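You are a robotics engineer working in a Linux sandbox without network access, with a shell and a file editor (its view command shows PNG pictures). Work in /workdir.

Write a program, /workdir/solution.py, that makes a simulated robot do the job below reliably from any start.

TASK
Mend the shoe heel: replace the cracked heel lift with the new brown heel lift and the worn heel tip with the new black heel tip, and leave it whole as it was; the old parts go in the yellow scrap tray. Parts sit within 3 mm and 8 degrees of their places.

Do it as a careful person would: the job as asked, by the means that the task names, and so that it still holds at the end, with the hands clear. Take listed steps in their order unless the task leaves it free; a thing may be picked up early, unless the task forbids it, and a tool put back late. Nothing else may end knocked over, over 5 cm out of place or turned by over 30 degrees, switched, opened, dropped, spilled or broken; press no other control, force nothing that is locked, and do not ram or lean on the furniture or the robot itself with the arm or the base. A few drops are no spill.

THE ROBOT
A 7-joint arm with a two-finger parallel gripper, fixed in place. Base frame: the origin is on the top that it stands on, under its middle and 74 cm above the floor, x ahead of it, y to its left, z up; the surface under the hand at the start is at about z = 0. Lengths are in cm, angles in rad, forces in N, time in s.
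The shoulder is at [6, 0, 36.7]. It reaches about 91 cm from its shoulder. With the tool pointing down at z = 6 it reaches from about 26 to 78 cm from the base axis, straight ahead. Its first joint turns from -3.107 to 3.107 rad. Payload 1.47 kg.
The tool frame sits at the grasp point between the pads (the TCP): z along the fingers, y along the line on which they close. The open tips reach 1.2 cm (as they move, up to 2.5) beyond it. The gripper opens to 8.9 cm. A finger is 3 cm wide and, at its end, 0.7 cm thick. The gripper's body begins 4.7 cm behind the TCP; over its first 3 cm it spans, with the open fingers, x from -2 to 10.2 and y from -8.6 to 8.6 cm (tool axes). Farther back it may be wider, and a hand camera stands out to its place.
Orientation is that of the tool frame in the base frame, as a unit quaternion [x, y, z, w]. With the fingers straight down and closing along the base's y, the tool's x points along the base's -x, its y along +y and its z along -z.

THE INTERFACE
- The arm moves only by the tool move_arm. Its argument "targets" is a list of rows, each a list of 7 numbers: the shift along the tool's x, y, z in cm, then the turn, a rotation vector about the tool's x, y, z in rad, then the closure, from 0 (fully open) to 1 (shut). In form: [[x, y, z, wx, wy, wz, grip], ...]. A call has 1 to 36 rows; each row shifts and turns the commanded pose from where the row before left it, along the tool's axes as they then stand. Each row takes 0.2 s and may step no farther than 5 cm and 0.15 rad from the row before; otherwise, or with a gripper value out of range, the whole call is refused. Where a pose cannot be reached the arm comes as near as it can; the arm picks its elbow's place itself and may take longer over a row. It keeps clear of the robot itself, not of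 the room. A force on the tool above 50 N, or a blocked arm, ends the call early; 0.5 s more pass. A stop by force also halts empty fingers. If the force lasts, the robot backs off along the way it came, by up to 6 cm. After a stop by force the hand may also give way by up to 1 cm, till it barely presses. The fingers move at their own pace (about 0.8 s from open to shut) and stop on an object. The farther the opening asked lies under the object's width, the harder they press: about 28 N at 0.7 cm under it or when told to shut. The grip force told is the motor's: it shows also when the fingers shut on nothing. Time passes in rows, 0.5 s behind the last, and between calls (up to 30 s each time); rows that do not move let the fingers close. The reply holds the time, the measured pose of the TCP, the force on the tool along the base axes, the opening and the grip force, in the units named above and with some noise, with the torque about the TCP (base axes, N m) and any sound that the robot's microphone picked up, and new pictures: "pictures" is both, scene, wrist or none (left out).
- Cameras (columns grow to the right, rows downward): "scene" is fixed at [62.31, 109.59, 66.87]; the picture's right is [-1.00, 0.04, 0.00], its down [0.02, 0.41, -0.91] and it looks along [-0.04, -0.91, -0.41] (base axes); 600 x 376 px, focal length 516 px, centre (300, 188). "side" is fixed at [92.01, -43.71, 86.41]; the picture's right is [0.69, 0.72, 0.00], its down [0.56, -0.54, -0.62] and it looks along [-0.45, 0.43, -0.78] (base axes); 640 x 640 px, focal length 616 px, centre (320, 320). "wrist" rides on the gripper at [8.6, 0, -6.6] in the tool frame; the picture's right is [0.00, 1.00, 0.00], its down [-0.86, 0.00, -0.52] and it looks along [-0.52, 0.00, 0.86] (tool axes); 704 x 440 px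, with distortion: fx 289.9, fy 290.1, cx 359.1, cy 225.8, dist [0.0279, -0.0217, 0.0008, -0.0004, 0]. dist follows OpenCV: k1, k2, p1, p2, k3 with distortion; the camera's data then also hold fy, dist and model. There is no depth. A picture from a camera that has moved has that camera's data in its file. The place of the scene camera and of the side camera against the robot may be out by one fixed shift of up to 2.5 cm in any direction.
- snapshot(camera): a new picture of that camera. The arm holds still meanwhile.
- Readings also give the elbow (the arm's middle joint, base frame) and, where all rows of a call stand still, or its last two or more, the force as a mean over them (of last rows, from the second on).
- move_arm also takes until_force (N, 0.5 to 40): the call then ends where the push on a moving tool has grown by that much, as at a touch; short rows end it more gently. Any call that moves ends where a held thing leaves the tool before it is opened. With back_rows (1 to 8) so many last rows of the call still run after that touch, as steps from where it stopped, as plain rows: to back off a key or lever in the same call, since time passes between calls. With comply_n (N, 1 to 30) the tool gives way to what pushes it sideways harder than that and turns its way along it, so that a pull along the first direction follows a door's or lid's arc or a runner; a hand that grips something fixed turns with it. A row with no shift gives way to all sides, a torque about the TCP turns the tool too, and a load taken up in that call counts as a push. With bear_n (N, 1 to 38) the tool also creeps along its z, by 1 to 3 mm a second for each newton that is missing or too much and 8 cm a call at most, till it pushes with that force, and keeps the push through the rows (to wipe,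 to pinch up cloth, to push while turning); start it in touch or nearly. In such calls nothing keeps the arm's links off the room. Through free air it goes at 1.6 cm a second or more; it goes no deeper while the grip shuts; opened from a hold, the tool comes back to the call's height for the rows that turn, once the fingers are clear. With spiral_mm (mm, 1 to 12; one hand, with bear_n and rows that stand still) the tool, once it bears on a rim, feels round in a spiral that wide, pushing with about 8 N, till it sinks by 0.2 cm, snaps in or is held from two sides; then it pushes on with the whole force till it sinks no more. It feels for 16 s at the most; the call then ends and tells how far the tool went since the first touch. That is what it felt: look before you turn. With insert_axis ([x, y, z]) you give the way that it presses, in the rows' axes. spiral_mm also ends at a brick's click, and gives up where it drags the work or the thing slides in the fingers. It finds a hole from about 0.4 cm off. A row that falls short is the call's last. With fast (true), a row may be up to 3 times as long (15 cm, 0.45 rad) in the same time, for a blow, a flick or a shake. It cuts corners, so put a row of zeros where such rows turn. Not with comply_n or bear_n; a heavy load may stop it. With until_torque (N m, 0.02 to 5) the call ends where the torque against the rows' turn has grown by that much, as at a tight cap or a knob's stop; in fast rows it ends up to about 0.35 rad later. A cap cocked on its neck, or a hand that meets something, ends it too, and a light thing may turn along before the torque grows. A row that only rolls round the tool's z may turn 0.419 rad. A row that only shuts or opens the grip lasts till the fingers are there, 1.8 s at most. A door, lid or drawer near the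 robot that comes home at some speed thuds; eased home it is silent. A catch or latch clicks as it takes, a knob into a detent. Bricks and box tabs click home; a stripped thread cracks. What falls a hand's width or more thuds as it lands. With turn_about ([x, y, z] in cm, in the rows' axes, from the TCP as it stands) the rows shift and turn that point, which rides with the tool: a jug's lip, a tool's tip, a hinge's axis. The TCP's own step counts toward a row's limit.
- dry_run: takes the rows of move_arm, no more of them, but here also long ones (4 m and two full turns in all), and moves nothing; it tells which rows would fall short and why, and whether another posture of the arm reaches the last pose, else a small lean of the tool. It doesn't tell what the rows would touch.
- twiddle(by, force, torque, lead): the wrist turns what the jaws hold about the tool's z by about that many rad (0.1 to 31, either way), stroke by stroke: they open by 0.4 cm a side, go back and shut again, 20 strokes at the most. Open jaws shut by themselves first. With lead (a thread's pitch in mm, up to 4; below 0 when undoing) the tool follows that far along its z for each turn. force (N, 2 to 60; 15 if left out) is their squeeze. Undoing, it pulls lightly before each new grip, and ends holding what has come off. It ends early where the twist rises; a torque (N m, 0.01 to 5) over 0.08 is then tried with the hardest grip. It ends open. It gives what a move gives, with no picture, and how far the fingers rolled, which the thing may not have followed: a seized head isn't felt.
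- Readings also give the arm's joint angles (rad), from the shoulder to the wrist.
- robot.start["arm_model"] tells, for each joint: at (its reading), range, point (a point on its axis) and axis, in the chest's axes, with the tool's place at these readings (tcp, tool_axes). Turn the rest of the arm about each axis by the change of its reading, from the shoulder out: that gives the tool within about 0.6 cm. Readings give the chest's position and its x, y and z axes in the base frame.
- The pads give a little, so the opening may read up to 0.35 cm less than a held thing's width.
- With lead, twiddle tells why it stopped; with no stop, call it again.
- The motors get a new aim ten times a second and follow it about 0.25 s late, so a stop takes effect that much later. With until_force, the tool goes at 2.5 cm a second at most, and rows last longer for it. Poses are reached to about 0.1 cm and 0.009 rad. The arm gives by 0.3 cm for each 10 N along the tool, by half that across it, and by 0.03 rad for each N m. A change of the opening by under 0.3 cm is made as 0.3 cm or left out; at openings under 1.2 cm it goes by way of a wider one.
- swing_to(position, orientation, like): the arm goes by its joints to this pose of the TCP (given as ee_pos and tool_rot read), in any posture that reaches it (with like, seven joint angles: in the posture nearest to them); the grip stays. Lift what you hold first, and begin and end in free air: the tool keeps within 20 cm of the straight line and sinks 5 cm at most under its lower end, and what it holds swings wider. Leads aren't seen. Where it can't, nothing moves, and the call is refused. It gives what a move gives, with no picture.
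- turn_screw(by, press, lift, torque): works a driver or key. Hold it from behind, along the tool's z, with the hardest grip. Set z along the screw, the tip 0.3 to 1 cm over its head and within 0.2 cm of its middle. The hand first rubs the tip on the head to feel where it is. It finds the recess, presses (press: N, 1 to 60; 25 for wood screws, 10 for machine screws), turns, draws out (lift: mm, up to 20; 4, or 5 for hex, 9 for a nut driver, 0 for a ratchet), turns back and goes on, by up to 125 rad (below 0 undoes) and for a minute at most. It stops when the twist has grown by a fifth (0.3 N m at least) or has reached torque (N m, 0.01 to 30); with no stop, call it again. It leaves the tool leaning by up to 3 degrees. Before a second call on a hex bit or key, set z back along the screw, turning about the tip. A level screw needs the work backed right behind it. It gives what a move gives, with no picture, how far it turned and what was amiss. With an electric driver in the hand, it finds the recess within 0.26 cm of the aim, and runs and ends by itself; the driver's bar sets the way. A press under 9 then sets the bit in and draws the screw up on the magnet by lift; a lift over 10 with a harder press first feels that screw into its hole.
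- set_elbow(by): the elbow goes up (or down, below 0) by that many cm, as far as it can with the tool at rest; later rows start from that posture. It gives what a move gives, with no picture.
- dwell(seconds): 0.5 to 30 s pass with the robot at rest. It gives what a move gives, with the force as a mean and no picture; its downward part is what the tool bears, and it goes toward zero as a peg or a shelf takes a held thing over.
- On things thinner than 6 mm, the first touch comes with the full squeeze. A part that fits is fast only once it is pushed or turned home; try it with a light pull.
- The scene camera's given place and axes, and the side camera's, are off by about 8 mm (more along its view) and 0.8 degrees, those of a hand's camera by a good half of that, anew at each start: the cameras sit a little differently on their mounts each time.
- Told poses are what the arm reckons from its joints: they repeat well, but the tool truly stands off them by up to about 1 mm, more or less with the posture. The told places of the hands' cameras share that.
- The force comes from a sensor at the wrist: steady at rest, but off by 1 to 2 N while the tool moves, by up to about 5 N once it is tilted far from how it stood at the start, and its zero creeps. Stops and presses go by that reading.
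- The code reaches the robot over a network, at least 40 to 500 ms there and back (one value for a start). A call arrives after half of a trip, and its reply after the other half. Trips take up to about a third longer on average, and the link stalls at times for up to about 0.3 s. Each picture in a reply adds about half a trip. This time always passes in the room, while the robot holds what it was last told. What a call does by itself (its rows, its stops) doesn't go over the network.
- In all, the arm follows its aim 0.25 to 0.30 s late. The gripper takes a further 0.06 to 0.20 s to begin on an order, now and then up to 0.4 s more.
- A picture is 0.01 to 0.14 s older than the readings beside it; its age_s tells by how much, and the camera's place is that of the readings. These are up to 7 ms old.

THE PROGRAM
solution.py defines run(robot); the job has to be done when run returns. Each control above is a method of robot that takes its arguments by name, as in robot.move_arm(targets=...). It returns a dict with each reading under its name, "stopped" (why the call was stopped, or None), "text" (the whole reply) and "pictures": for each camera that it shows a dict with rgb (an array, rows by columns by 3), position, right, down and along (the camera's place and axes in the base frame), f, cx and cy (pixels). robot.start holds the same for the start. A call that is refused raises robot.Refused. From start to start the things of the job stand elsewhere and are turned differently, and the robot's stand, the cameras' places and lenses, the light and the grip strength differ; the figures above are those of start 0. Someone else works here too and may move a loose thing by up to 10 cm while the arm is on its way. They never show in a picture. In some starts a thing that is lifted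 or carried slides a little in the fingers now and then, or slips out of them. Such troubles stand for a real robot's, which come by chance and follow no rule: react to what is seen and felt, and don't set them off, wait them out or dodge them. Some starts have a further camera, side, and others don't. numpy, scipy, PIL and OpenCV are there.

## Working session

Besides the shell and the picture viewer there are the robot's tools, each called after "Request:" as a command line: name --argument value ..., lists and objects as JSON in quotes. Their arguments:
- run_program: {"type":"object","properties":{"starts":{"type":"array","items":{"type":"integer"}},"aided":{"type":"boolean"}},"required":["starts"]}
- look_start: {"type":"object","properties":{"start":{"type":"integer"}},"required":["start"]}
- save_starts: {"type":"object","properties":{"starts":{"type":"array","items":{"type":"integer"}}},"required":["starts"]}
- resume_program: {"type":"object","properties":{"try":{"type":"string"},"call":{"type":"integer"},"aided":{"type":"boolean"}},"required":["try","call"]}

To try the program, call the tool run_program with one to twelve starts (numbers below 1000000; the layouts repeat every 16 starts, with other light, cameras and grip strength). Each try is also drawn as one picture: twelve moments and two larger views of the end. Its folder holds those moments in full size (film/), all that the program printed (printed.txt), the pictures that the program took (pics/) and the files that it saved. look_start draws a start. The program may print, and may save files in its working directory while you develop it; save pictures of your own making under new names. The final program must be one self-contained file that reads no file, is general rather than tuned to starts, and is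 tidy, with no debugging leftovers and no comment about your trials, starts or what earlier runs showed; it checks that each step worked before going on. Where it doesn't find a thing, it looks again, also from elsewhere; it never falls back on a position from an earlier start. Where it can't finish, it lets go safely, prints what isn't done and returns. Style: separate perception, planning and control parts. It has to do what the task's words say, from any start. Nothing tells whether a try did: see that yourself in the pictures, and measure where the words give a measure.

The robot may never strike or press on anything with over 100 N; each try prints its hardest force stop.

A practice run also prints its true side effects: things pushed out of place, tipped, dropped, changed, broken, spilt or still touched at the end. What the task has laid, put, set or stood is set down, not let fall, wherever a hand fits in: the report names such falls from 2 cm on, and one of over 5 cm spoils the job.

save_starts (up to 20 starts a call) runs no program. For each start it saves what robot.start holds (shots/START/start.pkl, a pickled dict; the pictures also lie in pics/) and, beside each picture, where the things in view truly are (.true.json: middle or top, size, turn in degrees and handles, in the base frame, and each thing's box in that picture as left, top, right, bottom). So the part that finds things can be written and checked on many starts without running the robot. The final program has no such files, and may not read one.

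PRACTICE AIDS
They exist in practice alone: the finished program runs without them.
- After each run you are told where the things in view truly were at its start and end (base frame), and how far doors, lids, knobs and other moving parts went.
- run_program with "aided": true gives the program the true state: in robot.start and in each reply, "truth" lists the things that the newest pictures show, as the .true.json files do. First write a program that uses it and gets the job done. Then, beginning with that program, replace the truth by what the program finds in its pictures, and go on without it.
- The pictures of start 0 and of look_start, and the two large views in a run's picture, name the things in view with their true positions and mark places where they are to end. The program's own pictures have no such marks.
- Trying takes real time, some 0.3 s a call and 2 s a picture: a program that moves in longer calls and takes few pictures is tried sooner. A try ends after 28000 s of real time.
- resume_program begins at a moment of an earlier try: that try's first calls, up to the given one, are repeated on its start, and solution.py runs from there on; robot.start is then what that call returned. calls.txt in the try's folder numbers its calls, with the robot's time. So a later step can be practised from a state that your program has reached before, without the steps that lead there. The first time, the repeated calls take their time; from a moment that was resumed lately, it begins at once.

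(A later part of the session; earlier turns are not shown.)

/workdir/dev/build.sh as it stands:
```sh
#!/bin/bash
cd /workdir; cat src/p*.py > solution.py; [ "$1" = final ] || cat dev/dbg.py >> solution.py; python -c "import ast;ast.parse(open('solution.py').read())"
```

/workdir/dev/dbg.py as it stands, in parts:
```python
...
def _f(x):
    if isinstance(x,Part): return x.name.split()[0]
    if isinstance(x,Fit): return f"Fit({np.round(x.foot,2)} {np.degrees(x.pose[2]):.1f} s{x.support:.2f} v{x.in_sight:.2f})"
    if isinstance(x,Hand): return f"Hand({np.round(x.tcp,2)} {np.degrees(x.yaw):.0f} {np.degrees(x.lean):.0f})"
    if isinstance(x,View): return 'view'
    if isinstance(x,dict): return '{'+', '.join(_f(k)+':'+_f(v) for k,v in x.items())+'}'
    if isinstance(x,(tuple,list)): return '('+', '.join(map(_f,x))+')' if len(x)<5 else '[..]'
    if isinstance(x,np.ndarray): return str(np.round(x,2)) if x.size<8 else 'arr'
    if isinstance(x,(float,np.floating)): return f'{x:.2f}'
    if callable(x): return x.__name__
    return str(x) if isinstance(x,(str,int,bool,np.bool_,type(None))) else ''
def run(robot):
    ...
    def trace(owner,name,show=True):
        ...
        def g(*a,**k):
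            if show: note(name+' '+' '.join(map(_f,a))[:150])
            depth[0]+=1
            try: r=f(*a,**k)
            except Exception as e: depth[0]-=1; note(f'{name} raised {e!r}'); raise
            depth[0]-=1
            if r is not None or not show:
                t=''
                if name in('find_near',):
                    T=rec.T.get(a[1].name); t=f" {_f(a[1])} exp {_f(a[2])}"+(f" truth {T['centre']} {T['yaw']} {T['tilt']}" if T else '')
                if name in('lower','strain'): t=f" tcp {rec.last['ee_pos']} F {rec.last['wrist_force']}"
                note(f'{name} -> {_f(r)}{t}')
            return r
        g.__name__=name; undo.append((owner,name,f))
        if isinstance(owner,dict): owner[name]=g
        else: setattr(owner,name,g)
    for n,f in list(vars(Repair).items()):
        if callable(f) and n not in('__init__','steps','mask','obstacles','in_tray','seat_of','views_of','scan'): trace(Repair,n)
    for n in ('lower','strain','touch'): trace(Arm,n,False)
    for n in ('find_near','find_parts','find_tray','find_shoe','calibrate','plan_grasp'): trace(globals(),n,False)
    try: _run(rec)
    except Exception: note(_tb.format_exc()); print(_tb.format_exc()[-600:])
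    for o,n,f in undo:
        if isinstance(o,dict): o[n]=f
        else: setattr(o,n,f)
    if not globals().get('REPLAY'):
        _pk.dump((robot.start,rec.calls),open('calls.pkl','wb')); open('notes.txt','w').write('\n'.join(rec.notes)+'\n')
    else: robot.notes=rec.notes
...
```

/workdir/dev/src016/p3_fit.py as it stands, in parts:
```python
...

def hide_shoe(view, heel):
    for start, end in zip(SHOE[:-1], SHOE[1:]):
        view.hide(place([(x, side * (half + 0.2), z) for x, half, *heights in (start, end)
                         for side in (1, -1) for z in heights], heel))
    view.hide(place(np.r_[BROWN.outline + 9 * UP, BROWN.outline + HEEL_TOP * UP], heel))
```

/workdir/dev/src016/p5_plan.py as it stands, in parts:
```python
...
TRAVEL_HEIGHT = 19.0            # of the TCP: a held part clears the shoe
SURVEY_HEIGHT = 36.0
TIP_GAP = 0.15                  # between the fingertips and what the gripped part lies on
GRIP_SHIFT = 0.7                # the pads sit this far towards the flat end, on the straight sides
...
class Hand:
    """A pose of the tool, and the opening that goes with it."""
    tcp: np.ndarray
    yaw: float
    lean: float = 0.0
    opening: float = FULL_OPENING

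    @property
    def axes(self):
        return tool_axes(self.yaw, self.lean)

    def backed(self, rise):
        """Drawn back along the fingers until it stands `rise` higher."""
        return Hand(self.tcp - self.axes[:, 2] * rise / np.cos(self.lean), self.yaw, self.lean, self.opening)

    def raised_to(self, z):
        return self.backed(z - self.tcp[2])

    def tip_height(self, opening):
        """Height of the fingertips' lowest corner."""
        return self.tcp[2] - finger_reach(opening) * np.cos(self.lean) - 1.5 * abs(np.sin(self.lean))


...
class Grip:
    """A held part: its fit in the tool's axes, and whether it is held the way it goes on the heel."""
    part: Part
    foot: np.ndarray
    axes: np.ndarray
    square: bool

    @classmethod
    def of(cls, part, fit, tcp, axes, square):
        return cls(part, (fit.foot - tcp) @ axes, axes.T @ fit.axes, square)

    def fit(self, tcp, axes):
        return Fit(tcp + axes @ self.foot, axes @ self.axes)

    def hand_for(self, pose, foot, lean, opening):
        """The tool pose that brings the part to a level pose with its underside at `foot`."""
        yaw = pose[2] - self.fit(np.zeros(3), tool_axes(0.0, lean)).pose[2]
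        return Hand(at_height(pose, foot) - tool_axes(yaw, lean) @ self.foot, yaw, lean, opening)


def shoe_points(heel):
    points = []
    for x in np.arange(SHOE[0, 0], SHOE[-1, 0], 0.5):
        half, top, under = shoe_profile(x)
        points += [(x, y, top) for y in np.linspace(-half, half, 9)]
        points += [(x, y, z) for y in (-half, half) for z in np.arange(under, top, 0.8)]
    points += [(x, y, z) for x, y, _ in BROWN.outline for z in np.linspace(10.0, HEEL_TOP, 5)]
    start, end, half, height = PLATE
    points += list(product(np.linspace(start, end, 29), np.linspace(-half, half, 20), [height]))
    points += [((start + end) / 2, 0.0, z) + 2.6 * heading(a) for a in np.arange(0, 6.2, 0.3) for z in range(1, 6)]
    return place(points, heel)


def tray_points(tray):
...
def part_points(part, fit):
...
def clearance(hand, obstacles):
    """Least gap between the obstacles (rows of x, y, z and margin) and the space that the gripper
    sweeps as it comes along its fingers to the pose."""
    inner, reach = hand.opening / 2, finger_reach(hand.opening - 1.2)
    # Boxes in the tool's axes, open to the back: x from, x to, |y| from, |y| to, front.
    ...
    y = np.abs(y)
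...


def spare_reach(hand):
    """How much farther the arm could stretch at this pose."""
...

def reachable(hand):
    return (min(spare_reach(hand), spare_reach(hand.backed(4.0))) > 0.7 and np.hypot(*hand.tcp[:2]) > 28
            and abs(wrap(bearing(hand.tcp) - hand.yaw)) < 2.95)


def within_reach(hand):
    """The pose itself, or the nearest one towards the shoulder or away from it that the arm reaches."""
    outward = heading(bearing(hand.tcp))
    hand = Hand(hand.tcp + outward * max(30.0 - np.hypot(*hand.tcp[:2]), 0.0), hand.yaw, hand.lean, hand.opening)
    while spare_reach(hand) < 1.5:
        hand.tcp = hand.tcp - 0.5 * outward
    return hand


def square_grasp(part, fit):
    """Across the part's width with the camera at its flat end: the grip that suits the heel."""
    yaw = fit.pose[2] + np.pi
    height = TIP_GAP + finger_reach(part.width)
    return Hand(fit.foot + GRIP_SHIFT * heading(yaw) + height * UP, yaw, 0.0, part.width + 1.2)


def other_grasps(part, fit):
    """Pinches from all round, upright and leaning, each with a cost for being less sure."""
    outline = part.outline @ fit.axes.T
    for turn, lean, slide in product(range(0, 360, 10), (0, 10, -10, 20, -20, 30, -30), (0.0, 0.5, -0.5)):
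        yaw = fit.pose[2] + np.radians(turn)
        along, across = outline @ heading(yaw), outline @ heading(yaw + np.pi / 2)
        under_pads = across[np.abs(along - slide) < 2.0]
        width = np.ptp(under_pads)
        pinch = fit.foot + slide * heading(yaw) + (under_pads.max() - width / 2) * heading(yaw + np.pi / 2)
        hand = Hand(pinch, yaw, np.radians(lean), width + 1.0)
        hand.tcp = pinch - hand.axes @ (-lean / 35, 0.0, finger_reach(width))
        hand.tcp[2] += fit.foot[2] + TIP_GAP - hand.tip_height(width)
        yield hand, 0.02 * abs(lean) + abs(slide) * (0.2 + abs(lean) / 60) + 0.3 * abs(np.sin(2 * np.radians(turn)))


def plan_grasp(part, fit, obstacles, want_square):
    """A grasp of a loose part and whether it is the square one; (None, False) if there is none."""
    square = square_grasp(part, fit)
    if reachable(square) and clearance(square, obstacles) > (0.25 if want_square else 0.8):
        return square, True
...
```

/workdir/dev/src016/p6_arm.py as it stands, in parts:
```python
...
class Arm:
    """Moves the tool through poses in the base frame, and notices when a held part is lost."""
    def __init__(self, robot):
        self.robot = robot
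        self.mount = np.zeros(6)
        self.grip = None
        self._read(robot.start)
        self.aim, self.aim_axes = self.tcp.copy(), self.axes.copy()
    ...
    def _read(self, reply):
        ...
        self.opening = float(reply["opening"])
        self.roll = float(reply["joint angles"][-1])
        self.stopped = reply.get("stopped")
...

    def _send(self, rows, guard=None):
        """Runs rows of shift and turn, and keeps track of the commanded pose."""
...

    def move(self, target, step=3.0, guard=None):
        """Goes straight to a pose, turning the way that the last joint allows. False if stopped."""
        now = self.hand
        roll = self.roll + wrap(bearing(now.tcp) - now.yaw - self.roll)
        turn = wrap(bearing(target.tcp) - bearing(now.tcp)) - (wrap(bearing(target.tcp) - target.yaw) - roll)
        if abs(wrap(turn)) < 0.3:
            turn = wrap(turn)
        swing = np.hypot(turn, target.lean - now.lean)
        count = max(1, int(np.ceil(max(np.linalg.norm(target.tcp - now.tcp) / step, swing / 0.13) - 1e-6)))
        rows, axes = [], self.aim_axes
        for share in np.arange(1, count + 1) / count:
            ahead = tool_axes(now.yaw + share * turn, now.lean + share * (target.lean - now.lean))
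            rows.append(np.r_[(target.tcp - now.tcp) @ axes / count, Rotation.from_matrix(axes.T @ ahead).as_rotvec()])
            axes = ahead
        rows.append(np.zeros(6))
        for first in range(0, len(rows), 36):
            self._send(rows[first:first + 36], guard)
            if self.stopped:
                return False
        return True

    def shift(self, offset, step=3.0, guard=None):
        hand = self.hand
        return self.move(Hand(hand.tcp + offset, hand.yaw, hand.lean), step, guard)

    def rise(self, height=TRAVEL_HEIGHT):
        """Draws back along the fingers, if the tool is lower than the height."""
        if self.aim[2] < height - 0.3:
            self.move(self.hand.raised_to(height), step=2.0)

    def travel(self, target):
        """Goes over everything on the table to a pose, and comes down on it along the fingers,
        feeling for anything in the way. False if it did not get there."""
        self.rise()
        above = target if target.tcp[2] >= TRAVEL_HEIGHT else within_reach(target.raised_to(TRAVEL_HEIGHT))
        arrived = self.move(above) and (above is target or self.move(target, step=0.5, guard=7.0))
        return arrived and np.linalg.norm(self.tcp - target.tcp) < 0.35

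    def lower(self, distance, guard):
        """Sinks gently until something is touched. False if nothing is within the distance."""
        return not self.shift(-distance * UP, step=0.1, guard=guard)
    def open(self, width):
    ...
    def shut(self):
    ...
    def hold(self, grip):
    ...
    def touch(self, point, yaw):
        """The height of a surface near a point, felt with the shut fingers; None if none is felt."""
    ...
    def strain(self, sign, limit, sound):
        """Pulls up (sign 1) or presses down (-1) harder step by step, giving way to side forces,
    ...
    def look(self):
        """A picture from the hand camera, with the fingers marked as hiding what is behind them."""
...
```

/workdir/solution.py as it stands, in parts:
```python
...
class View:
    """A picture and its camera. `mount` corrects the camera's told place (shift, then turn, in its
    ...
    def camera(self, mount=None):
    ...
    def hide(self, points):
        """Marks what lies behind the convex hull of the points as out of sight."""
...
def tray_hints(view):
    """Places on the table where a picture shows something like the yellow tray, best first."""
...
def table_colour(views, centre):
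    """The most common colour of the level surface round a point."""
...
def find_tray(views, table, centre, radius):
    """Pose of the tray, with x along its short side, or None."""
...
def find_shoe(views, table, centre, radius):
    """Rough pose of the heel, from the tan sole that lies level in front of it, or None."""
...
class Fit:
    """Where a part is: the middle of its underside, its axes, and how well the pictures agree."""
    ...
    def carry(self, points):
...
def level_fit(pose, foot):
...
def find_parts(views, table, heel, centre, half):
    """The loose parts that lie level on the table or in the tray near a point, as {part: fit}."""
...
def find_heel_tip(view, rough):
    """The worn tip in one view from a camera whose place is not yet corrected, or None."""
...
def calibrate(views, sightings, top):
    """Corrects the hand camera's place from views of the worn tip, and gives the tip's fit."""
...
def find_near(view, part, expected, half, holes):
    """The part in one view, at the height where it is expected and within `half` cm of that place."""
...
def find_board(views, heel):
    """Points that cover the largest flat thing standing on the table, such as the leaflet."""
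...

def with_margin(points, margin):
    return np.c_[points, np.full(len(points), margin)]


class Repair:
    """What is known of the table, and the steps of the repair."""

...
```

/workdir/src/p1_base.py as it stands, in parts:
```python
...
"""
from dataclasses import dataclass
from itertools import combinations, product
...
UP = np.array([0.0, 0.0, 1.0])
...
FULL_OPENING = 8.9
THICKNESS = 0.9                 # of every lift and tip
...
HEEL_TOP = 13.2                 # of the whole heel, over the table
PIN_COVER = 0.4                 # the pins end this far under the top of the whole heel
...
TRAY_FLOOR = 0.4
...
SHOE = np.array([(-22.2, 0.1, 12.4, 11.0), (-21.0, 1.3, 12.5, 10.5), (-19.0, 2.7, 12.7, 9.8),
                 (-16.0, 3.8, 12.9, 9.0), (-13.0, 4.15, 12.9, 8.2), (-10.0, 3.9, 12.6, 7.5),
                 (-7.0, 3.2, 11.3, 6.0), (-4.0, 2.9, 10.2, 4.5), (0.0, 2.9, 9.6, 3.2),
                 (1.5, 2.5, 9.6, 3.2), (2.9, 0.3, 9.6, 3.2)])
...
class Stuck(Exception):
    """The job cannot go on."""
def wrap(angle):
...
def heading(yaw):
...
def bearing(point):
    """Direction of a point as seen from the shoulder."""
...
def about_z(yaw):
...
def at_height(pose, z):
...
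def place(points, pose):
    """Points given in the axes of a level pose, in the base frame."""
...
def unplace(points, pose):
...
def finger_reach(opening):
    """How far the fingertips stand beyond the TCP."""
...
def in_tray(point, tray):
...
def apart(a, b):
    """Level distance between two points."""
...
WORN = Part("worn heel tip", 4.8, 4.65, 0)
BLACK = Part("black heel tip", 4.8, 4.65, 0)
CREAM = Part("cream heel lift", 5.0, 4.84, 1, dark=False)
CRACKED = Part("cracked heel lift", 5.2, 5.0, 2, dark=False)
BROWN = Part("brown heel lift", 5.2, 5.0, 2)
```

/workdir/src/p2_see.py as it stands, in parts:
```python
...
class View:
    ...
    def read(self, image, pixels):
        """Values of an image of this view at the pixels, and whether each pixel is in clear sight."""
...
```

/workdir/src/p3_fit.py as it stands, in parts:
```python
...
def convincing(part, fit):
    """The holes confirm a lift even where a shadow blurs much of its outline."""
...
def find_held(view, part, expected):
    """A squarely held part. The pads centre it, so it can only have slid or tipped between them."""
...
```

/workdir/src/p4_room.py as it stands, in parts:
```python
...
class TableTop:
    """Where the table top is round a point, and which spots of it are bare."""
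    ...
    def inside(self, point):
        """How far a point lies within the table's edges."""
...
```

```bash
cd /workdir; python - <<'E'
old=open('dev/src016/p3_fit.py').read(); h=old[old.index('def hide_shoe('):]
s=open('src/p3_fit.py').read().rstrip('\n')+'\n\n\n'+h.rstrip('\n')+'\n\n'
open('src/p3_fit.py','w').write(s)
E
cd dev; python t16.py '016*' | cut -c1-200
```

```text
016_start44 survey 1.5s brown [ 0.01 -0.07  4.88] 0.64 black [ 0.02 -0.27  0.53] 0.80
   found 8
016_start45 survey 1.5s brown [-0.02 -0.16  0.29] 0.91 black [ 0.03 -0.18 -0.72] 0.94
   found 14
016_start46 survey 1.4s brown [ 0.03  0.1  -0.46] 0.79 black [-0.1   0.07 -0.33] 0.82
   found 9
016_start47 survey 1.5s black [ 0.16 -0.25 -0.46] 1.00 brown [-0.39 -0.13  0.48] 0.94
   found 6
016_start48 survey 1.3s brown [ 0.08 -0.13 -0.07] 0.98 black [ 0.04  0.09 -0.08] 1.00
   found 8
016_start49 survey 1.3s brown [-0.18  0.07 -2.2 ] 0.72 black [-0.17 -0.09 -0.39] 0.78
   found 15
016_start50 survey 1.3s black [ 0.08 -0.08 -0.07] 0.72 brown [ 0.06 -0.23 -0.18] 0.86
   found 9
016_start51 survey 1.3s black [-0.13 -0.07 -0.09] 0.83 brown [-0.03 -0.12  0.25] 0.94
   found 12
016_start52 survey 1.2s brown [-0.06  0.1  -0.1 ] 0.75 black [-0.08 -0.09  0.5 ] 0.84
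   found 7
016_start53 survey 1.5s brown [-0.04 -0.04  0.65] 0.84 black [-0.1   0.05 -0.75] 0.75
   found 15
016_start55 survey 1.9s black [-0.02 -0.3   0.31] 0.99
   117 FALSE brown heel lift [ 57.01 -35.39   0.  ] sup 0.44 err [-0.2   0.47 -0.35]
   found 44
016_start56 survey 1.5s black [-0.24 -0.02  0.72] 0.91 brown [-0.18 -0.11  0.12] 0.85
   found 10
```

```bash
cd /workdir; python - <<'E'
def sub(path, old, new):
    s=open(path).read(); assert s.count(old)==1, (path, old[:60], s.count(old)); open(path,'w').write(s.replace(old,new))
p='src/p5_plan.py'
sub(p,'''    def backed(self, rise):
        """Drawn back along the fingers until it stands `rise` higher."""
        return Hand(self.tcp - self.axes[:, 2] * rise / np.cos(self.lean), self.yaw, self.lean, self.opening)
''','''    def shifted(self, offset):
        return Hand(self.tcp + offset, self.yaw, self.lean, self.opening)

    def backed(self, rise):
        """Drawn back along the fingers until it stands `rise` higher."""
        return self.shifted(-self.axes[:, 2] * rise / np.cos(self.lean))
''')
sub(p,'''def shoe_points(heel):''','''def with_margin(points, margin):
    """Points as obstacles: rows of x, y, z and the distance to keep from each."""
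    return np.c_[points, np.full(len(points), margin)]


def shoe_points(heel):''')
sub(p,'''    """Least gap between the obstacles (rows of x, y, z and margin) and the space that the gripper
    sweeps as it comes along its fingers to the pose."""''','''    """Least gap between the obstacles and the space that the gripper sweeps as it comes along its
    fingers to the pose."""''')
s=open(p).read(); a=s.index('def reachable(')
s=s[:a]+'''def reachable(hand):
    """Whether the arm reaches the pose, and the way down to it."""
    return (min(spare_reach(hand), spare_reach(hand.raised_to(TRAVEL_HEIGHT))) > 0.7
            and np.hypot(*hand.tcp[:2]) > 28.5 and abs(wrap(bearing(hand.tcp) - hand.yaw)) < 2.95)


def within_reach(hand, spare=1.5):
    """The pose itself, or the nearest one towards the shoulder or away from it that the arm reaches."""
    outward = heading(bearing(hand.tcp))
    hand = hand.shifted(outward * max(27.0 + 2 * spare - np.hypot(*hand.tcp[:2]), 0.0))
    for _ in range(5):
        hand = hand.shifted(-outward * max(spare - spare_reach(hand), 0.0))
    return hand


def fits_in(hand, obstacles, gap):
    return reachable(hand) and clearance(hand, obstacles) > gap


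def passing_height(start, end, board):
    """The height at which the hand goes from one point to another: over the board, if it is near."""
    tall = board[board[:, 2] > TRAVEL_HEIGHT - 6, :2]
    gap = min(np.linalg.norm(tall - point[:2], axis=1).min(initial=99.0) for point in np.linspace(start, end, 15))
    return TRAVEL_HEIGHT if gap > 13.0 else board[:, 2].max() + 5.0


def square_grasp(part, fit):
    """Across the part's width with the camera at its flat end: the grip that suits the heel."""
    yaw = fit.pose[2] + np.pi
    height = TIP_GAP + finger_reach(part.width)
    return Hand(fit.foot + GRIP_SHIFT * heading(yaw) + height * UP, yaw, 0.0, part.width + 1.2)


def pinch_pose(part, fit, turn, lean=0.0, slide=0.0):
    """A pinch with the camera turned from the part's round end, and the pads slid towards the camera."""
    yaw = fit.pose[2] + turn
    outline = part.outline @ fit.axes.T
    along, across = outline @ heading(yaw), outline @ heading(yaw + np.pi / 2)
    under_pads = across[np.abs(along - slide) < 2.0]
    width = np.ptp(under_pads)
    middle = fit.foot + slide * heading(yaw) + (under_pads.max() - width / 2) * heading(yaw + np.pi / 2)
    hand = Hand(middle, yaw, lean, width + 1.0)
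    hand = hand.shifted(-hand.axes @ (-1.65 * lean, 0.0, finger_reach(width)))
    return hand.shifted((fit.foot[2] + TIP_GAP - hand.tip_height(width)) * UP)


def plan_grasp(part, fit, obstacles, want_square, may_lean):
    """A grasp of a loose part and whether it is the square one; (None, False) if there is none.
    Leaning fingers ride up a slanted edge, so they only close along the part's own axes."""
    square = square_grasp(part, fit)
    if fits_in(square, obstacles, 0.25 if want_square else 0.8):
        return square, True
    styles = [(turn, 0) for turn in range(0, 360, 10)]
    if may_lean:
        styles += [(axis + off, lean) for axis in (0, 90, 180, 270) for off in (0, 5, -5)
                   for lean in (10, -10, 20, -20, 30, -30)]
    rated = []
    for (turn, lean), slide in product(np.radians(styles), (0.0, 0.5, -0.5)):
        hand = pinch_pose(part, fit, turn, lean, slide)
        if fits_in(hand, obstacles, 0.0):
            doubt = 1.15 * abs(lean) + abs(slide) * (0.2 + abs(lean)) + 0.3 * abs(np.sin(2 * turn))
            rated.append((min(clearance(hand, obstacles), 1.0) - doubt, hand))
    return best_of(rated), False


def best_of(rated):
    return max(rated, key=lambda entry: entry[0])[1] if rated else None


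def pressing_poses(fit, obstacles):
    """Poses with the shut fingertips on a part's top, the best first."""
    rated = []
    for yaw, lean, spot in product(np.radians(range(0, 360, 20)), np.radians((0, 12, -12, 25, -25)),
                                   ((0, 0), (1, 0), (-1, 0), (0, 1), (0, -1))):
        hand = Hand(fit.carry([*spot, THICKNESS]), yaw, lean, 0.0)
        hand = hand.shifted(-hand.axes @ (-1.5 * np.sign(lean), 0.0, finger_reach(0.0)))
        if fits_in(hand, obstacles, 0.1):
            rated.append((min(clearance(hand, obstacles), 1.2) - abs(lean) - 0.3 * np.hypot(*spot), hand))
    return [hand for _, hand in sorted(rated, key=lambda entry: -entry[0])[:40]]


def plan_drag(part, fit, obstacles, table_top):
    """Where to press on a part that cannot be gripped as it lies, and the stroke that slides it
    towards the nearest place where it can; (None, None) if there is none."""
    beside = cKDTree(obstacles[np.abs(obstacles[:, 2] - fit.foot[2] - 1.4) < 1.0, :2])

    def room(point):
        return min(beside.query(point[:2])[0], table_top.inside(point), 3.3)

    presses = pressing_poses(fit, obstacles)
    for distance, angle in product((2, 4, 6, 8, 11, 14), np.radians(range(0, 360, 15))):
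        way = heading(angle)
        goal = Fit(fit.foot + distance * way, fit.axes)
        if (all(room(fit.foot + gone * way) > room(fit.foot) - 0.2 for gone in range(1, distance + 1))
                and any(fits_in(pinch_pose(part, goal, k * np.pi / 2), obstacles, 0.6) for k in range(4))):
            stroke = min(distance + 0.5, 4.0) * way
            for hand in presses:
                if all(fits_in(hand.shifted(share * stroke), obstacles, 0.1) for share in (0.5, 1.0)):
                    return hand, stroke
    return None, None


def plan_parking(grip, hand, table_top, obstacles, heel):
    """The tool pose that lays the held part on bare table, where it can be gripped squarely again."""
    spots, bare = table_top.spots, table_top.bare_radius
    room = cKDTree(obstacles[:, :2]).query(spots[:, :2])[0]
    radius = np.hypot(*spots[:, :2].T)
    merit = np.minimum(bare, 9.0) + np.minimum(room, 10.0) - 0.12 * np.hypot(*(spots[:, :2] - heel[:2]).T)
    usable = np.flatnonzero((bare > 3.5) & (room > 4.0) & (radius > 35) & (radius < 70))
    rated = []
    for count, k in enumerate(sorted(usable, key=lambda k: -merit[k])):
        for yaw in bearing(spots[k]) + np.radians(np.arange(45, 316, 45)):
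            pose = np.array([*spots[k, :2], yaw])
            hands = grip.hand_for(pose, 0.0, hand.lean, hand.opening), square_grasp(grip.part, level_fit(pose, 0.0))
            gap = min(clearance(h, obstacles) if reachable(h) else 0.0 for h in hands)
            if gap > 0.5:
                rated.append((merit[k] + min(gap, 4.0) - 0.3 * abs(wrap(hands[0].yaw - hand.yaw)), hands[0]))
        if rated and count > 25:
            break
    return best_of(rated)


def plan_scrapping(grip, hand, tray, obstacles, contents):
    """The tool pose that lays the held part on the tray's floor, beside what lies there already."""
    rated = []
    for along, turn in product((-3.6, -1.8, 0.0, 1.8, 3.6), np.radians(range(0, 360, 15))):
        spot = place([0.0, along, 0.0], tray)
        target = grip.hand_for([*spot[:2], tray[2] + turn], TRAY_FLOOR, hand.lean, hand.opening)
        if fits_in(target, obstacles, -0.2):
            space = min([apart(spot, fit.foot) - 6.0 for fit in contents], default=abs(along) - 3.0)
            rated.append((min(clearance(target, obstacles), 1.2) + min(space, 0.6)
                          - 0.05 * abs(wrap(target.yaw - hand.yaw)), target))
    return best_of(rated)


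def survey_poses(centre):
    """Two stereo pairs of views that look at a point of the table from opposite sides."""
    outward = bearing(centre)
    return [within_reach(Hand(at_height(centre, SURVEY_HEIGHT) + back * heading(yaw) + out * heading(outward), yaw))
            for yaw in (outward - np.pi / 2, outward + np.pi / 2) for back, out in ((10, -4), (2, 4))]


def viewing_pose(point, height, turn, heel, board):
    """Above a point of the table, with the camera on the side away from the shoe."""
    x = np.clip(unplace(at_height(point, 0.0), heel)[0], SHOE[0, 0] + 4, 0.0)
    away = at_height(point, 0.0) - place([x, 0.0, 0.0], heel)
    outward = bearing(point)
    yaw = outward + np.clip(wrap(np.arctan2(away[1], away[0]) + turn - outward), -2.7, 2.7)
    hand = within_reach(Hand(at_height(point, height) + heading(yaw), yaw))
    while clearance(hand, with_margin(board, 2.0)) < 0:
        hand = within_reach(hand.backed(1.5))
    return hand

'''
open(p,'w').write(s)

p='src/p6_arm.py'
s=open(p).read()
a=s.index('    def move(self, target'); b=s.index('    def lower(self')
s=s[:a]+'''    def move(self, target, step=3.0, guard=None):
        """Goes straight to a pose, turning the way that the last joint allows. False if stopped."""
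        now = self.hand
        roll = self.joints[6] + wrap(bearing(now.tcp) - now.yaw - self.joints[6])
        turn = wrap(bearing(target.tcp) - bearing(now.tcp)) - (wrap(bearing(target.tcp) - target.yaw) - roll)
        if abs(wrap(turn)) < 0.3:
            turn = wrap(turn)
        swing = np.hypot(turn, target.lean - now.lean)
        count = max(1, int(np.ceil(max(np.linalg.norm(target.tcp - now.tcp) / step, swing / 0.13) - 1e-6)))
        rows, tcp, axes = [], self.aim, self.aim_axes
        for share in np.arange(1, count + 1) / count:
            ahead = Hand(now.tcp + share * (target.tcp - now.tcp), now.yaw + share * turn,
                         now.lean + share * (target.lean - now.lean))
            ahead = within_reach(ahead, spare=0.3)
            rows.append(np.r_[(ahead.tcp - tcp) @ axes, Rotation.from_matrix(axes.T @ ahead.axes).as_rotvec()])
            tcp, axes = ahead.tcp, ahead.axes
        rows.append(np.zeros(6))
        for first in range(0, len(rows), 36):
            self._send(rows[first:first + 36], guard)
            if self.stopped:
                return False
        return True

    def shift(self, offset, step=3.0, guard=None):
        return self.move(self.hand.shifted(offset), step, guard)

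    def is_at(self, hand):
        return np.linalg.norm(self.tcp - hand.tcp) < 0.35

    def rise(self, height=TRAVEL_HEIGHT):
        """Draws back along the fingers, if the tool is lower than the height."""
        if self.aim[2] < height - 0.3:
            self.move(self.hand.raised_to(height), step=2.0)

    def unwind(self):
        """High over the table, swings the arm into its usual posture, with the elbow on top."""
        hand = within_reach(Hand(at_height(self.aim, SURVEY_HEIGHT), self.hand.yaw), spare=4.0)
        self.move(hand)
        outward = bearing(hand.tcp)
        try:
            self._read(self.robot.swing_to(position=hand.tcp.tolist(),
                                           orientation=Rotation.from_matrix(hand.axes).as_quat().tolist(),
                                           like=[outward, 0.3, 0.0, 2.0, 0.0, 1.0, wrap(outward - hand.yaw)]))
        except self.robot.Refused:
            return
        self.aim, self.aim_axes = self.tcp.copy(), self.axes.copy()

    def fly(self, target):
        """Goes over everything on the table to a pose that is at least at travelling height."""
        self.rise()
        if abs(self.joints[2]) > 1.5 and not self.grip:
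            self.unwind()
        height = passing_height(self.aim, target.tcp, self.board)
        self.rise(height)
        if target.tcp[2] < height - 0.3:
            self.move(within_reach(target.raised_to(height)))
        return self.move(target) and self.is_at(target)

    def travel(self, target):
        """Flies to a pose, or to above it and then down along the fingers, feeling for anything in the
        way. False if it did not get there."""
        above = target.raised_to(max(target.tcp[2], TRAVEL_HEIGHT))
        if not self.fly(above):
            self.unwind()
            if not self.fly(above):
                return False
        return self.is_at(target) or self.move(target, step=0.5, guard=7.0) and self.is_at(target)

'''+s[b:]
open(p,'w').write(s)
sub(p,'''        self.grip = None
        self._read(robot.start)''','''        self.board = np.zeros((0, 3))   # points on what stands taller than the travelling height
        self.grip, self.held_width = None, 0.0
        self._read(robot.start)''')
sub(p,'''self.roll = float(reply["joint angles"][-1])''','''self.joints = np.array(reply["joint angles"], float)''')
E
cat > src/p7_job.py <<'E'

# ==================================================================================================
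# The job
# ==================================================================================================

# Where to try for the pins, along the heel and across it.
PIN_SEARCH = ((0, 0), (0.3, 0), (-0.3, 0), (0, 0), (0, 0.3), (0, -0.3), (0.6, 0), (-0.6, 0))
# Where to look for a lost part, in the heel's axes.
TABLE_SEARCH = ((-8, -8), (8, -4), (24, -4), (24, 14), (8, 12), (-8, 10), (-24, 8), (-24, -6), (4, -22), (4, 28))


class Repair:
    """What is known of the table, and the steps of the repair."""

    def __init__(self, robot):
        self.robot = robot
        self.arm = Arm(robot)
        self.table = None               # colour of the table top
        self.table_top = None
        self.tray = self.heel = None    # level poses
        self.top = HEEL_TOP
        self.on_heel = {CRACKED, CREAM, WORN}
        self.loose = {}                 # part: where it was last seen

    def steps(self):
        return [("find the shoe and the tray", self.get_bearings),
                ("put the worn heel tip in the tray", lambda: self.transfer(WORN, self.scrap)),
                ("lay the cream heel lift aside", lambda: self.transfer(CREAM, self.park)),
                ("put the cracked heel lift in the tray", lambda: self.transfer(CRACKED, self.scrap)),
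                ("fit the brown heel lift", lambda: self.transfer(BROWN, self.seat)),
                ("put the cream heel lift back", lambda: self.transfer(CREAM, self.seat)),
                ("fit the black heel tip and press it home", self.fit_tip),
                ("check the heel and the tray", self.inspect)]

    # ---- Getting to know the table ---------------------------------------------------------------

    def get_bearings(self):
        views = next((views for views in self.surveys() if self.measure_heel(views)), None)
        if views is None:
            raise Stuck("the shoe and the tray are not to be seen")
        self.arm.board = find_board(views, self.heel)
        views = [self.mask(view) for view in views]
        self.table_top = TableTop(views, self.table, self.tray)
        self.loose = find_parts(views, self.table, self.heel, self.tray, (self.tray + self.heel)[:2] / 2, 32.0)

    def views_of(self, centre):
        views = []
        self.arm.rise(SURVEY_HEIGHT)
        for hand in survey_poses(centre):
            self.arm.travel(hand)
            views.append(self.arm.look())
        return views

    def surveys(self):
        """Looks wherever the first pictures point and then all round. Yields the views each time
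        that they show the tray and the shoe."""
        pictures = self.robot.start["pictures"]
        hints = [tray_hints(View(pictures[name])) for name in ("side", "wrist", "scene") if name in pictures]
        self.arm.open(FULL_OPENING)
        for centre in [hint[0] for hint in hints if hint] + [50 * heading(a) for a in (0.0, -0.7, -1.4, 0.7, 1.4)]:
            views = self.views_of(centre)
            self.table = table_colour(views, centre)
            self.tray = find_tray(views, self.table, centre, 25.0)
            if self.tray is None:
                continue
            if apart(self.tray, centre) > 10:
                views += self.views_of(self.tray)
            self.heel = find_shoe(views, self.table, self.tray, 30.0)
            if self.heel is not None:
                yield views

    def measure_heel(self, survey):
        """Fixes the heel's pose, and the hand camera's true place with it, from views all round and
        a touch. False if these do not agree."""
        arm, views, sightings = self.arm, [], []
        arm.board = find_board(survey, self.heel)
        arm.travel(within_reach(Hand(at_height(self.heel, SURVEY_HEIGHT - 5), self.heel[2] + np.pi)))
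        for turn, back, height in ((0.0, 0.0, 23.0), (1.3, 1.0, 18.5), (-1.3, 1.0, 18.5), (0.0, -3.0, 20.0),
                                   (0.0, 0.7, 18.0), (0.7, 0.0, 21.0), (-0.7, 0.0, 21.0), (0.0, -1.0, 26.0)):
            yaw = self.heel[2] + np.pi + turn
            arm.move(within_reach(Hand(at_height(self.heel, height) + back * heading(yaw), yaw)))
            view = arm.look()
            sighting = find_heel_tip(view, self.heel)
            if sighting is not None:
                views.append(view)
                sightings.append(sighting)
                self.heel = self.heel + wrap(sighting.pose - self.heel) / 2
            if len(views) == 5:
                break
        if len(views) < 3:
            return False
        self.heel = calibrate(views, sightings, self.top).pose
        felt = self.feel_heel()
        if felt is None:
            return False
        fit = calibrate(views, sightings, felt)
        self.heel, self.top = fit.pose, felt
        return fit.support > 0.6

    def feel_heel(self):
        return self.arm.touch(at_height(self.heel, self.top), self.heel[2] + np.pi)

    def seat_of(self, part):
        return level_fit(self.heel, self.top - THICKNESS * (part.level + 1))

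    def mask(self, view):
        """Marks what the shoe, the leaflet and a held part hide in a view."""
        arm = self.arm
        hide_shoe(view, self.heel)
        ahead = arm.board[(arm.board - view.origin) @ view.camera()[1][:, 2] > 3.0]
        if len(ahead):
            view.hide(ahead)
        if arm.grip:
            outline = 1.1 * arm.grip.part.outline
            view.hide(arm.held.carry(np.r_[outline, outline + THICKNESS * UP]))
        return view

    def obstacles(self, besides):
        return np.concatenate([with_margin(shoe_points(self.heel), 0.2), with_margin(tray_points(self.tray), 0.4),
                               with_margin(self.arm.board, 1.5)]
                              + [with_margin(part_points(part, fit), 0.2)
                                 for part, fit in self.loose.items() if part is not besides])

    def tray_contents(self):
        return {part: fit for part, fit in self.loose.items() if in_tray(fit.foot, self.tray)}

    # ---- Looking again ---------------------------------------------------------------------------

    def look_at(self, point, height, turn=0.0):
        hand = viewing_pose(point, height, turn, self.heel, self.arm.board)
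        hand.lean = self.arm.hand.lean if self.arm.grip else 0.0
        self.arm.travel(within_reach(hand))
        return self.mask(self.arm.look())

    def note_parts(self, view, point, half):
        """Notes the loose parts that a view shows near a point, and tells which they are. What was
        laid in the tray is not taken for another part."""
        held = self.arm.grip.part if self.arm.grip else None
        scrap = self.tray_contents()
        seen = {part: fit for part, fit in find_parts([view], self.table, self.heel, self.tray, point, half).items()
                if part not in self.on_heel and part is not held
                and all(other is part or apart(fit.foot, lying.foot) > 2.0 for other, lying in scrap.items())}
        self.loose.update(seen)
        return set(seen)

    def sees(self, part, point, height, turn=0.0):
        return part in self.note_parts(self.look_at(point, height, turn), point, 0.6 * height)

    def locate(self, part):
        """Finds a loose part: where it was last seen, then from higher up, then all over the table."""
        self.arm.rise()
        self.arm.open(FULL_OPENING)
        last = self.loose.pop(part, None)
        looks = [(place([x, y, 0.0], self.heel), 30.0, turn) for turn in (0.0, 1.5) for x, y in TABLE_SEARCH]
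        if last is not None:
            if self.sees(part, last.foot, TRAVEL_HEIGHT):
                return self.loose[part]
            looks = [(last.foot, 28.0, 1.5), (last.foot, 28.0, -1.5)] + looks
        for point, height, turn in looks:
            if self.sees(part, point, height, turn):
                self.sees(part, self.loose[part].foot, TRAVEL_HEIGHT)
                return self.loose[part]
        raise Stuck(f"the {part.name} is not to be found")

    def look_in_tray(self):
        """Finds the tray anew, from other sides too if need be, and tells which parts it shows."""
        for height, turn in ((TRAVEL_HEIGHT + 3, 0.0), (30.0, 1.2), (SURVEY_HEIGHT, -1.2), (SURVEY_HEIGHT, 2.4)):
            view = self.look_at(self.tray, height, turn)
            pose = find_tray([view], self.table, self.tray, 14.0)
            if pose is not None:
                pose[2] = self.tray[2] + wrap(2 * (pose[2] - self.tray[2])) / 2
                if apart(pose, self.tray) > 1.5:
                    for part, fit in self.tray_contents().items():
                        self.loose[part] = Fit(place(unplace(fit.foot, self.tray), pose),
                                               about_z(pose[2] - self.tray[2]) @ fit.axes)
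                self.tray = pose
                return self.note_parts(view, pose, 10.0) & set(self.tray_contents())
        raise Stuck("the tray is not to be found")

    def shows_on_heel(self, part):
        """Whether the top of the heel is the part, lying in its place."""
        for turn in (0.0, 1.0, -1.0):
            self.arm.travel(Hand(at_height(self.heel, TRAVEL_HEIGHT), self.heel[2] + np.pi + turn))
            fit = find_near(self.arm.look(), part, self.seat_of(part), False)
            if fit.support > 0.62 and apart(fit.foot, self.heel) < 0.3 and abs(wrap(fit.pose[2] - self.heel[2])) < 0.12:
                return True
        return False

    # ---- Taking hold -----------------------------------------------------------------------------

    def transfer(self, part, deliver):
        """Takes a part from wherever it is and delivers it; starts over if that does not work out."""
        for _ in range(6):
            try:
                held = self.take_off(part) if part in self.on_heel else self.pick_up(part, deliver == self.seat)
                if held and deliver(part):
                    return
            except Dropped:
                print(f"The {part.name} slipped out of the fingers.")
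                self.lose(part, self.arm.held)
        raise Stuck(f"the {part.name} could not be brought to its place")

    def lose(self, part, last):
        """Notes where to take up a part that is not in the fingers after all: on the heel, or loose."""
        self.arm.open(part.width + 1.4)
        self.on_heel.discard(part)
        if apart(last.foot, self.heel) < 2.0 and self.shows_on_heel(part):
            self.on_heel.add(part)
        else:
            self.loose[part] = level_fit(last.pose, 0.0)

    def take_off(self, part):
        """Draws the top part of the heel off its pins. False if the fingers do not get hold of it."""
        arm, seat = self.arm, self.seat_of(part)
        hand = square_grasp(part, seat)
        arm.rise()
        arm.open(hand.opening)
        arrived = arm.travel(hand)
        if arrived:
            arm.shut()
        if not arrived or abs(arm.opening - part.width + 0.1) > 0.45:
            self.lose(part, seat)
            return False
        arm.hold(Grip.of(part, seat, arm.tcp, arm.axes))
        if not arm.strain(1, 44.0, "pop"):
            arm.move(hand, step=0.3)
            self.lose(part, seat)
            return False
        self.on_heel.remove(part)
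        arm.move(hand.raised_to(self.top + 3.2), step=0.4)
        arm.rise()
        return True

    def pick_up(self, part, want_square):
        """Picks up a loose part. One that cannot be gripped as needed is first slid or lifted to
        where it can. False if that does not work out."""
        failures = 0
        for _ in range(10):
            fit = self.locate(part)
            hand, square = plan_grasp(part, fit, self.obstacles(part), want_square, may_lean=failures < 2)
            if hand is None or failures == 3:
                self.drag(part, fit)
                failures = min(failures, 2)
            elif not self.pinch(part, fit, hand):
                failures += 1
            elif square or not want_square:
                return True
            else:
                self.park(part)
                failures = 0
        return False

    def drag(self, part, fit):
        """Slides a part a little way under the shut fingertips."""
        arm = self.arm
        hand, stroke = plan_drag(part, fit, self.obstacles(part), self.table_top)
        if hand is None:
            raise Stuck(f"the hand does not fit in where the {part.name} lies")
        arm.shut()
        if arm.travel(hand.backed(1.0)) and arm.lower(1.4, guard=3.0):
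            arm.shift(-0.2 * UP)
            arm.shift(stroke, step=0.4, guard=12.0)
            self.loose[part] = Fit(fit.foot + 0.7 * stroke, fit.axes)
        arm.rise()

    def pinch(self, part, fit, hand):
        """Closes the fingers on a loose part and lifts it. False if it is not there as planned."""
        arm = self.arm
        arm.open(hand.opening)
        if not arm.travel(hand.backed(3.0)):
            return False
        again = find_near(arm.look(), part, fit, part.has_holes)
        turned = wrap(again.pose[2] - fit.pose[2])
        if not convincing(part, again) or apart(again.foot, fit.foot) > 0.8 or abs(turned) > 0.2:
            return False
        hand = Hand(hand.tcp + again.foot - fit.foot, hand.yaw + turned, hand.lean, hand.opening)
        if not arm.move(hand.backed(0.3), step=0.4, guard=5.0) or not arm.lower(1.2, guard=3.0):
            return False
        floor = arm.hand.tip_height(arm.opening)
        if abs(floor - fit.foot[2]) > 0.4:
            return False
        arm.shift((floor + TIP_GAP - arm.hand.tip_height(hand.opening - 1.1)) * UP)
        arm.shut()
        if not part.width - 0.8 < arm.opening < hand.opening - 0.3:
            arm.open(hand.opening)
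            return False
        arm.hold(Grip.of(part, level_fit(again.pose, floor), arm.tcp, arm.axes))
        del self.loose[part]
        arm.move(arm.hand.backed(2.0), step=0.5)
        arm.rise()
        return True

    # ---- Putting down ----------------------------------------------------------------------------

    def let_go(self):
        """Opens the fingers round a part that rests on something, and draws them away."""
        self.arm.open(self.arm.opening + 1.2)
        self.arm.move(self.arm.hand.backed(2.0), step=0.5)
        self.arm.rise()

    def set_down(self, hand, floor):
        """Lowers the held part until it rests, and lets go. False if something is in the way."""
        arm = self.arm
        if not (arm.travel(hand.backed(1.5)) and arm.lower(2.3, guard=3.0) and arm.held.foot[2] < floor + 0.75):
            arm.rise()
            return False
        self.loose[arm.grip.part] = level_fit(arm.held.pose, floor)
        self.let_go()
        return True

    def park(self, part):
        """Lays the held part on bare table."""
        arm, tried = self.arm, []
        for _ in range(4):
            obstacles = np.concatenate([self.obstacles(part)] + tried)
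            hand = plan_parking(arm.grip, arm.hand, self.table_top, obstacles, self.heel)
            if hand is None:
                break
            if self.set_down(hand, 0.0):
                return True
            tried.append(with_margin(part_points(part, arm.grip.fit(hand.tcp, hand.axes)), 0.2))
        raise Stuck(f"there is no free place for the {part.name}")

    def scrap(self, part):
        """Lays the held part in the tray. False if it is not there afterwards."""
        arm = self.arm
        for _ in range(3):
            self.look_in_tray()
            hand = plan_scrapping(arm.grip, arm.hand, self.tray, self.obstacles(part), self.tray_contents().values())
            if hand is not None and self.set_down(hand, TRAY_FLOOR):
                before = self.tray
                return part in self.look_in_tray() or apart(before, self.tray) < 1.5
        self.park(part)
        return False

    def seat(self, part):
        """Lowers the held part over the pins and lets go. False if it does not lie on the heel then."""
        arm, seat, grip = self.arm, self.seat_of(part), self.arm.grip
        seated = grip.hand_for(self.heel, seat.foot[2]).tcp[2]
        pins = self.top - PIN_COVER - seat.foot[2]
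        sag = 0.0               # how far the part has slid down in the fingers, as the pins' ends tell
        arrived = arm.travel(grip.hand_for(self.heel, self.top + 2.5))
        for offset in PIN_SEARCH if arrived else ():
            arm.hold(Grip.of(part, find_held(arm.look(), part, arm.held), arm.tcp, arm.axes))
            pose = [*place([*offset, 0.0], self.heel)[:2], self.heel[2]]
            if arm.move(arm.grip.hand_for(pose, self.top + 0.3), step=0.5, guard=8.0):
                arm.lower(pins + 1.4, guard=8.0)
            gap = arm.tcp[2] - seated
            if gap - sag < 0.55 * min(pins, 1.3):
                self.on_heel.add(part)
                self.let_go()
                return self.shows_on_heel(part)
            sag = np.clip(gap - pins, sag, 0.6)
            arm.move(arm.hand.raised_to(grip.hand_for(pose, self.top + 2.5).tcp[2]), step=0.5)
        self.park(part)
        return False

    def fit_tip(self):
        for _ in range(3):
            self.transfer(BLACK, self.seat)
            if self.press_home():
                return
        raise Stuck("the new tip does not snap home")

    def press_home(self):
        """Presses on the tip with the shut fingers. True if it snaps in or is as low as the old one."""
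        arm = self.arm
        snapped = self.feel_heel() is not None and arm.strain(-1, 43.0, "snap")
        arm.rise(self.top + 4.0)
        height = self.feel_heel()
        arm.rise()
        return height is not None and height < self.top + (0.15 if snapped else 0.07)

    def inspect(self):
        self.arm.open(FULL_OPENING)
        if not self.shows_on_heel(BLACK):
            raise Stuck("the new tip does not sit square on the heel")
        for part in {WORN, CRACKED} - self.look_in_tray():
            if not in_tray(self.locate(part).foot, self.tray):
                self.transfer(part, self.scrap)

    def withdraw(self):
        """Lays down whatever is still held, and takes the hand clear."""
        arm = self.arm
        with suppress(Stuck, Dropped, self.robot.Refused):
            if arm.grip:
                self.park(arm.grip.part)
        with suppress(Dropped, self.robot.Refused):
            if arm.grip and self.table_top.inside(arm.tcp) > 3.0 and arm.lower(arm.tcp[2], guard=3.0):
                self.let_go()
        with suppress(Dropped, self.robot.Refused):
            arm.rise(SURVEY_HEIGHT - 6)


def run(robot):
    repair = Repair(robot)
    steps = repair.steps()
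    try:
        while steps:
            steps[0][1]()
            steps.pop(0)
        print("The heel is mended.")
    except (Stuck, robot.Refused) as trouble:
        print(f"Stopped: {trouble}. Not done: {'; '.join(name for name, _ in steps)}.")
    repair.withdraw()
E
python - <<'E'
def sub(path, old, new):
    s=open(path).read(); assert s.count(old)==1, (path, old[:60], s.count(old)); open(path,'w').write(s.replace(old,new))
import os; os.chdir('/workdir')
sub('src/p1_base.py','from dataclasses','from contextlib import suppress\nfrom dataclasses')
p='src/p5_plan.py'
sub(p,'''    """A held part: its fit in the tool's axes, and whether it is held the way it goes on the heel."""''','''    """A held part, and its fit in the tool's axes."""''')
sub(p,'''    square: bool

    @classmethod
    def of(cls, part, fit, tcp, axes, square):
        return cls(part, (fit.foot - tcp) @ axes, axes.T @ fit.axes, square)''','''
    @classmethod
    def of(cls, part, fit, tcp, axes):
        return cls(part, (fit.foot - tcp) @ axes, axes.T @ fit.axes)''')
sub(p,'def hand_for(self, pose, foot, lean, opening):','def hand_for(self, pose, foot, lean=0.0, opening=FULL_OPENING):')
p='src/p6_arm.py'
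sub(p,'''    def _send(self''','''    @property
    def held(self):
        """Where the held part is."""
        return self.grip.fit(self.tcp, self.axes)

    def _send(self''')
s=open('dev/dbg.py').read()
s=s.replace("('__init__','steps','mask','obstacles','in_tray','seat_of','views_of','scan')","('__init__','steps','mask','obstacles','tray_contents','seat_of','views_of','look_at','note_parts','sees','surveys','let_go')")
s=s.replace("('lower','strain','touch')","('lower','strain','touch','unwind')").replace("('find_near','find_parts',","('find_near','find_held','plan_drag','find_parts',").replace("if name in('find_near',):","if name in('find_near','find_held'):")
s=s.replace("if isinstance(x,(tuple,list))","if isinstance(x,(tuple,list,set))")
open('dev/dbg.py','w').write(s)
E
dev/build.sh; python -m pyflakes solution.py 2>&1 | head
```

```text
python3.13: No module named pyflakes
```

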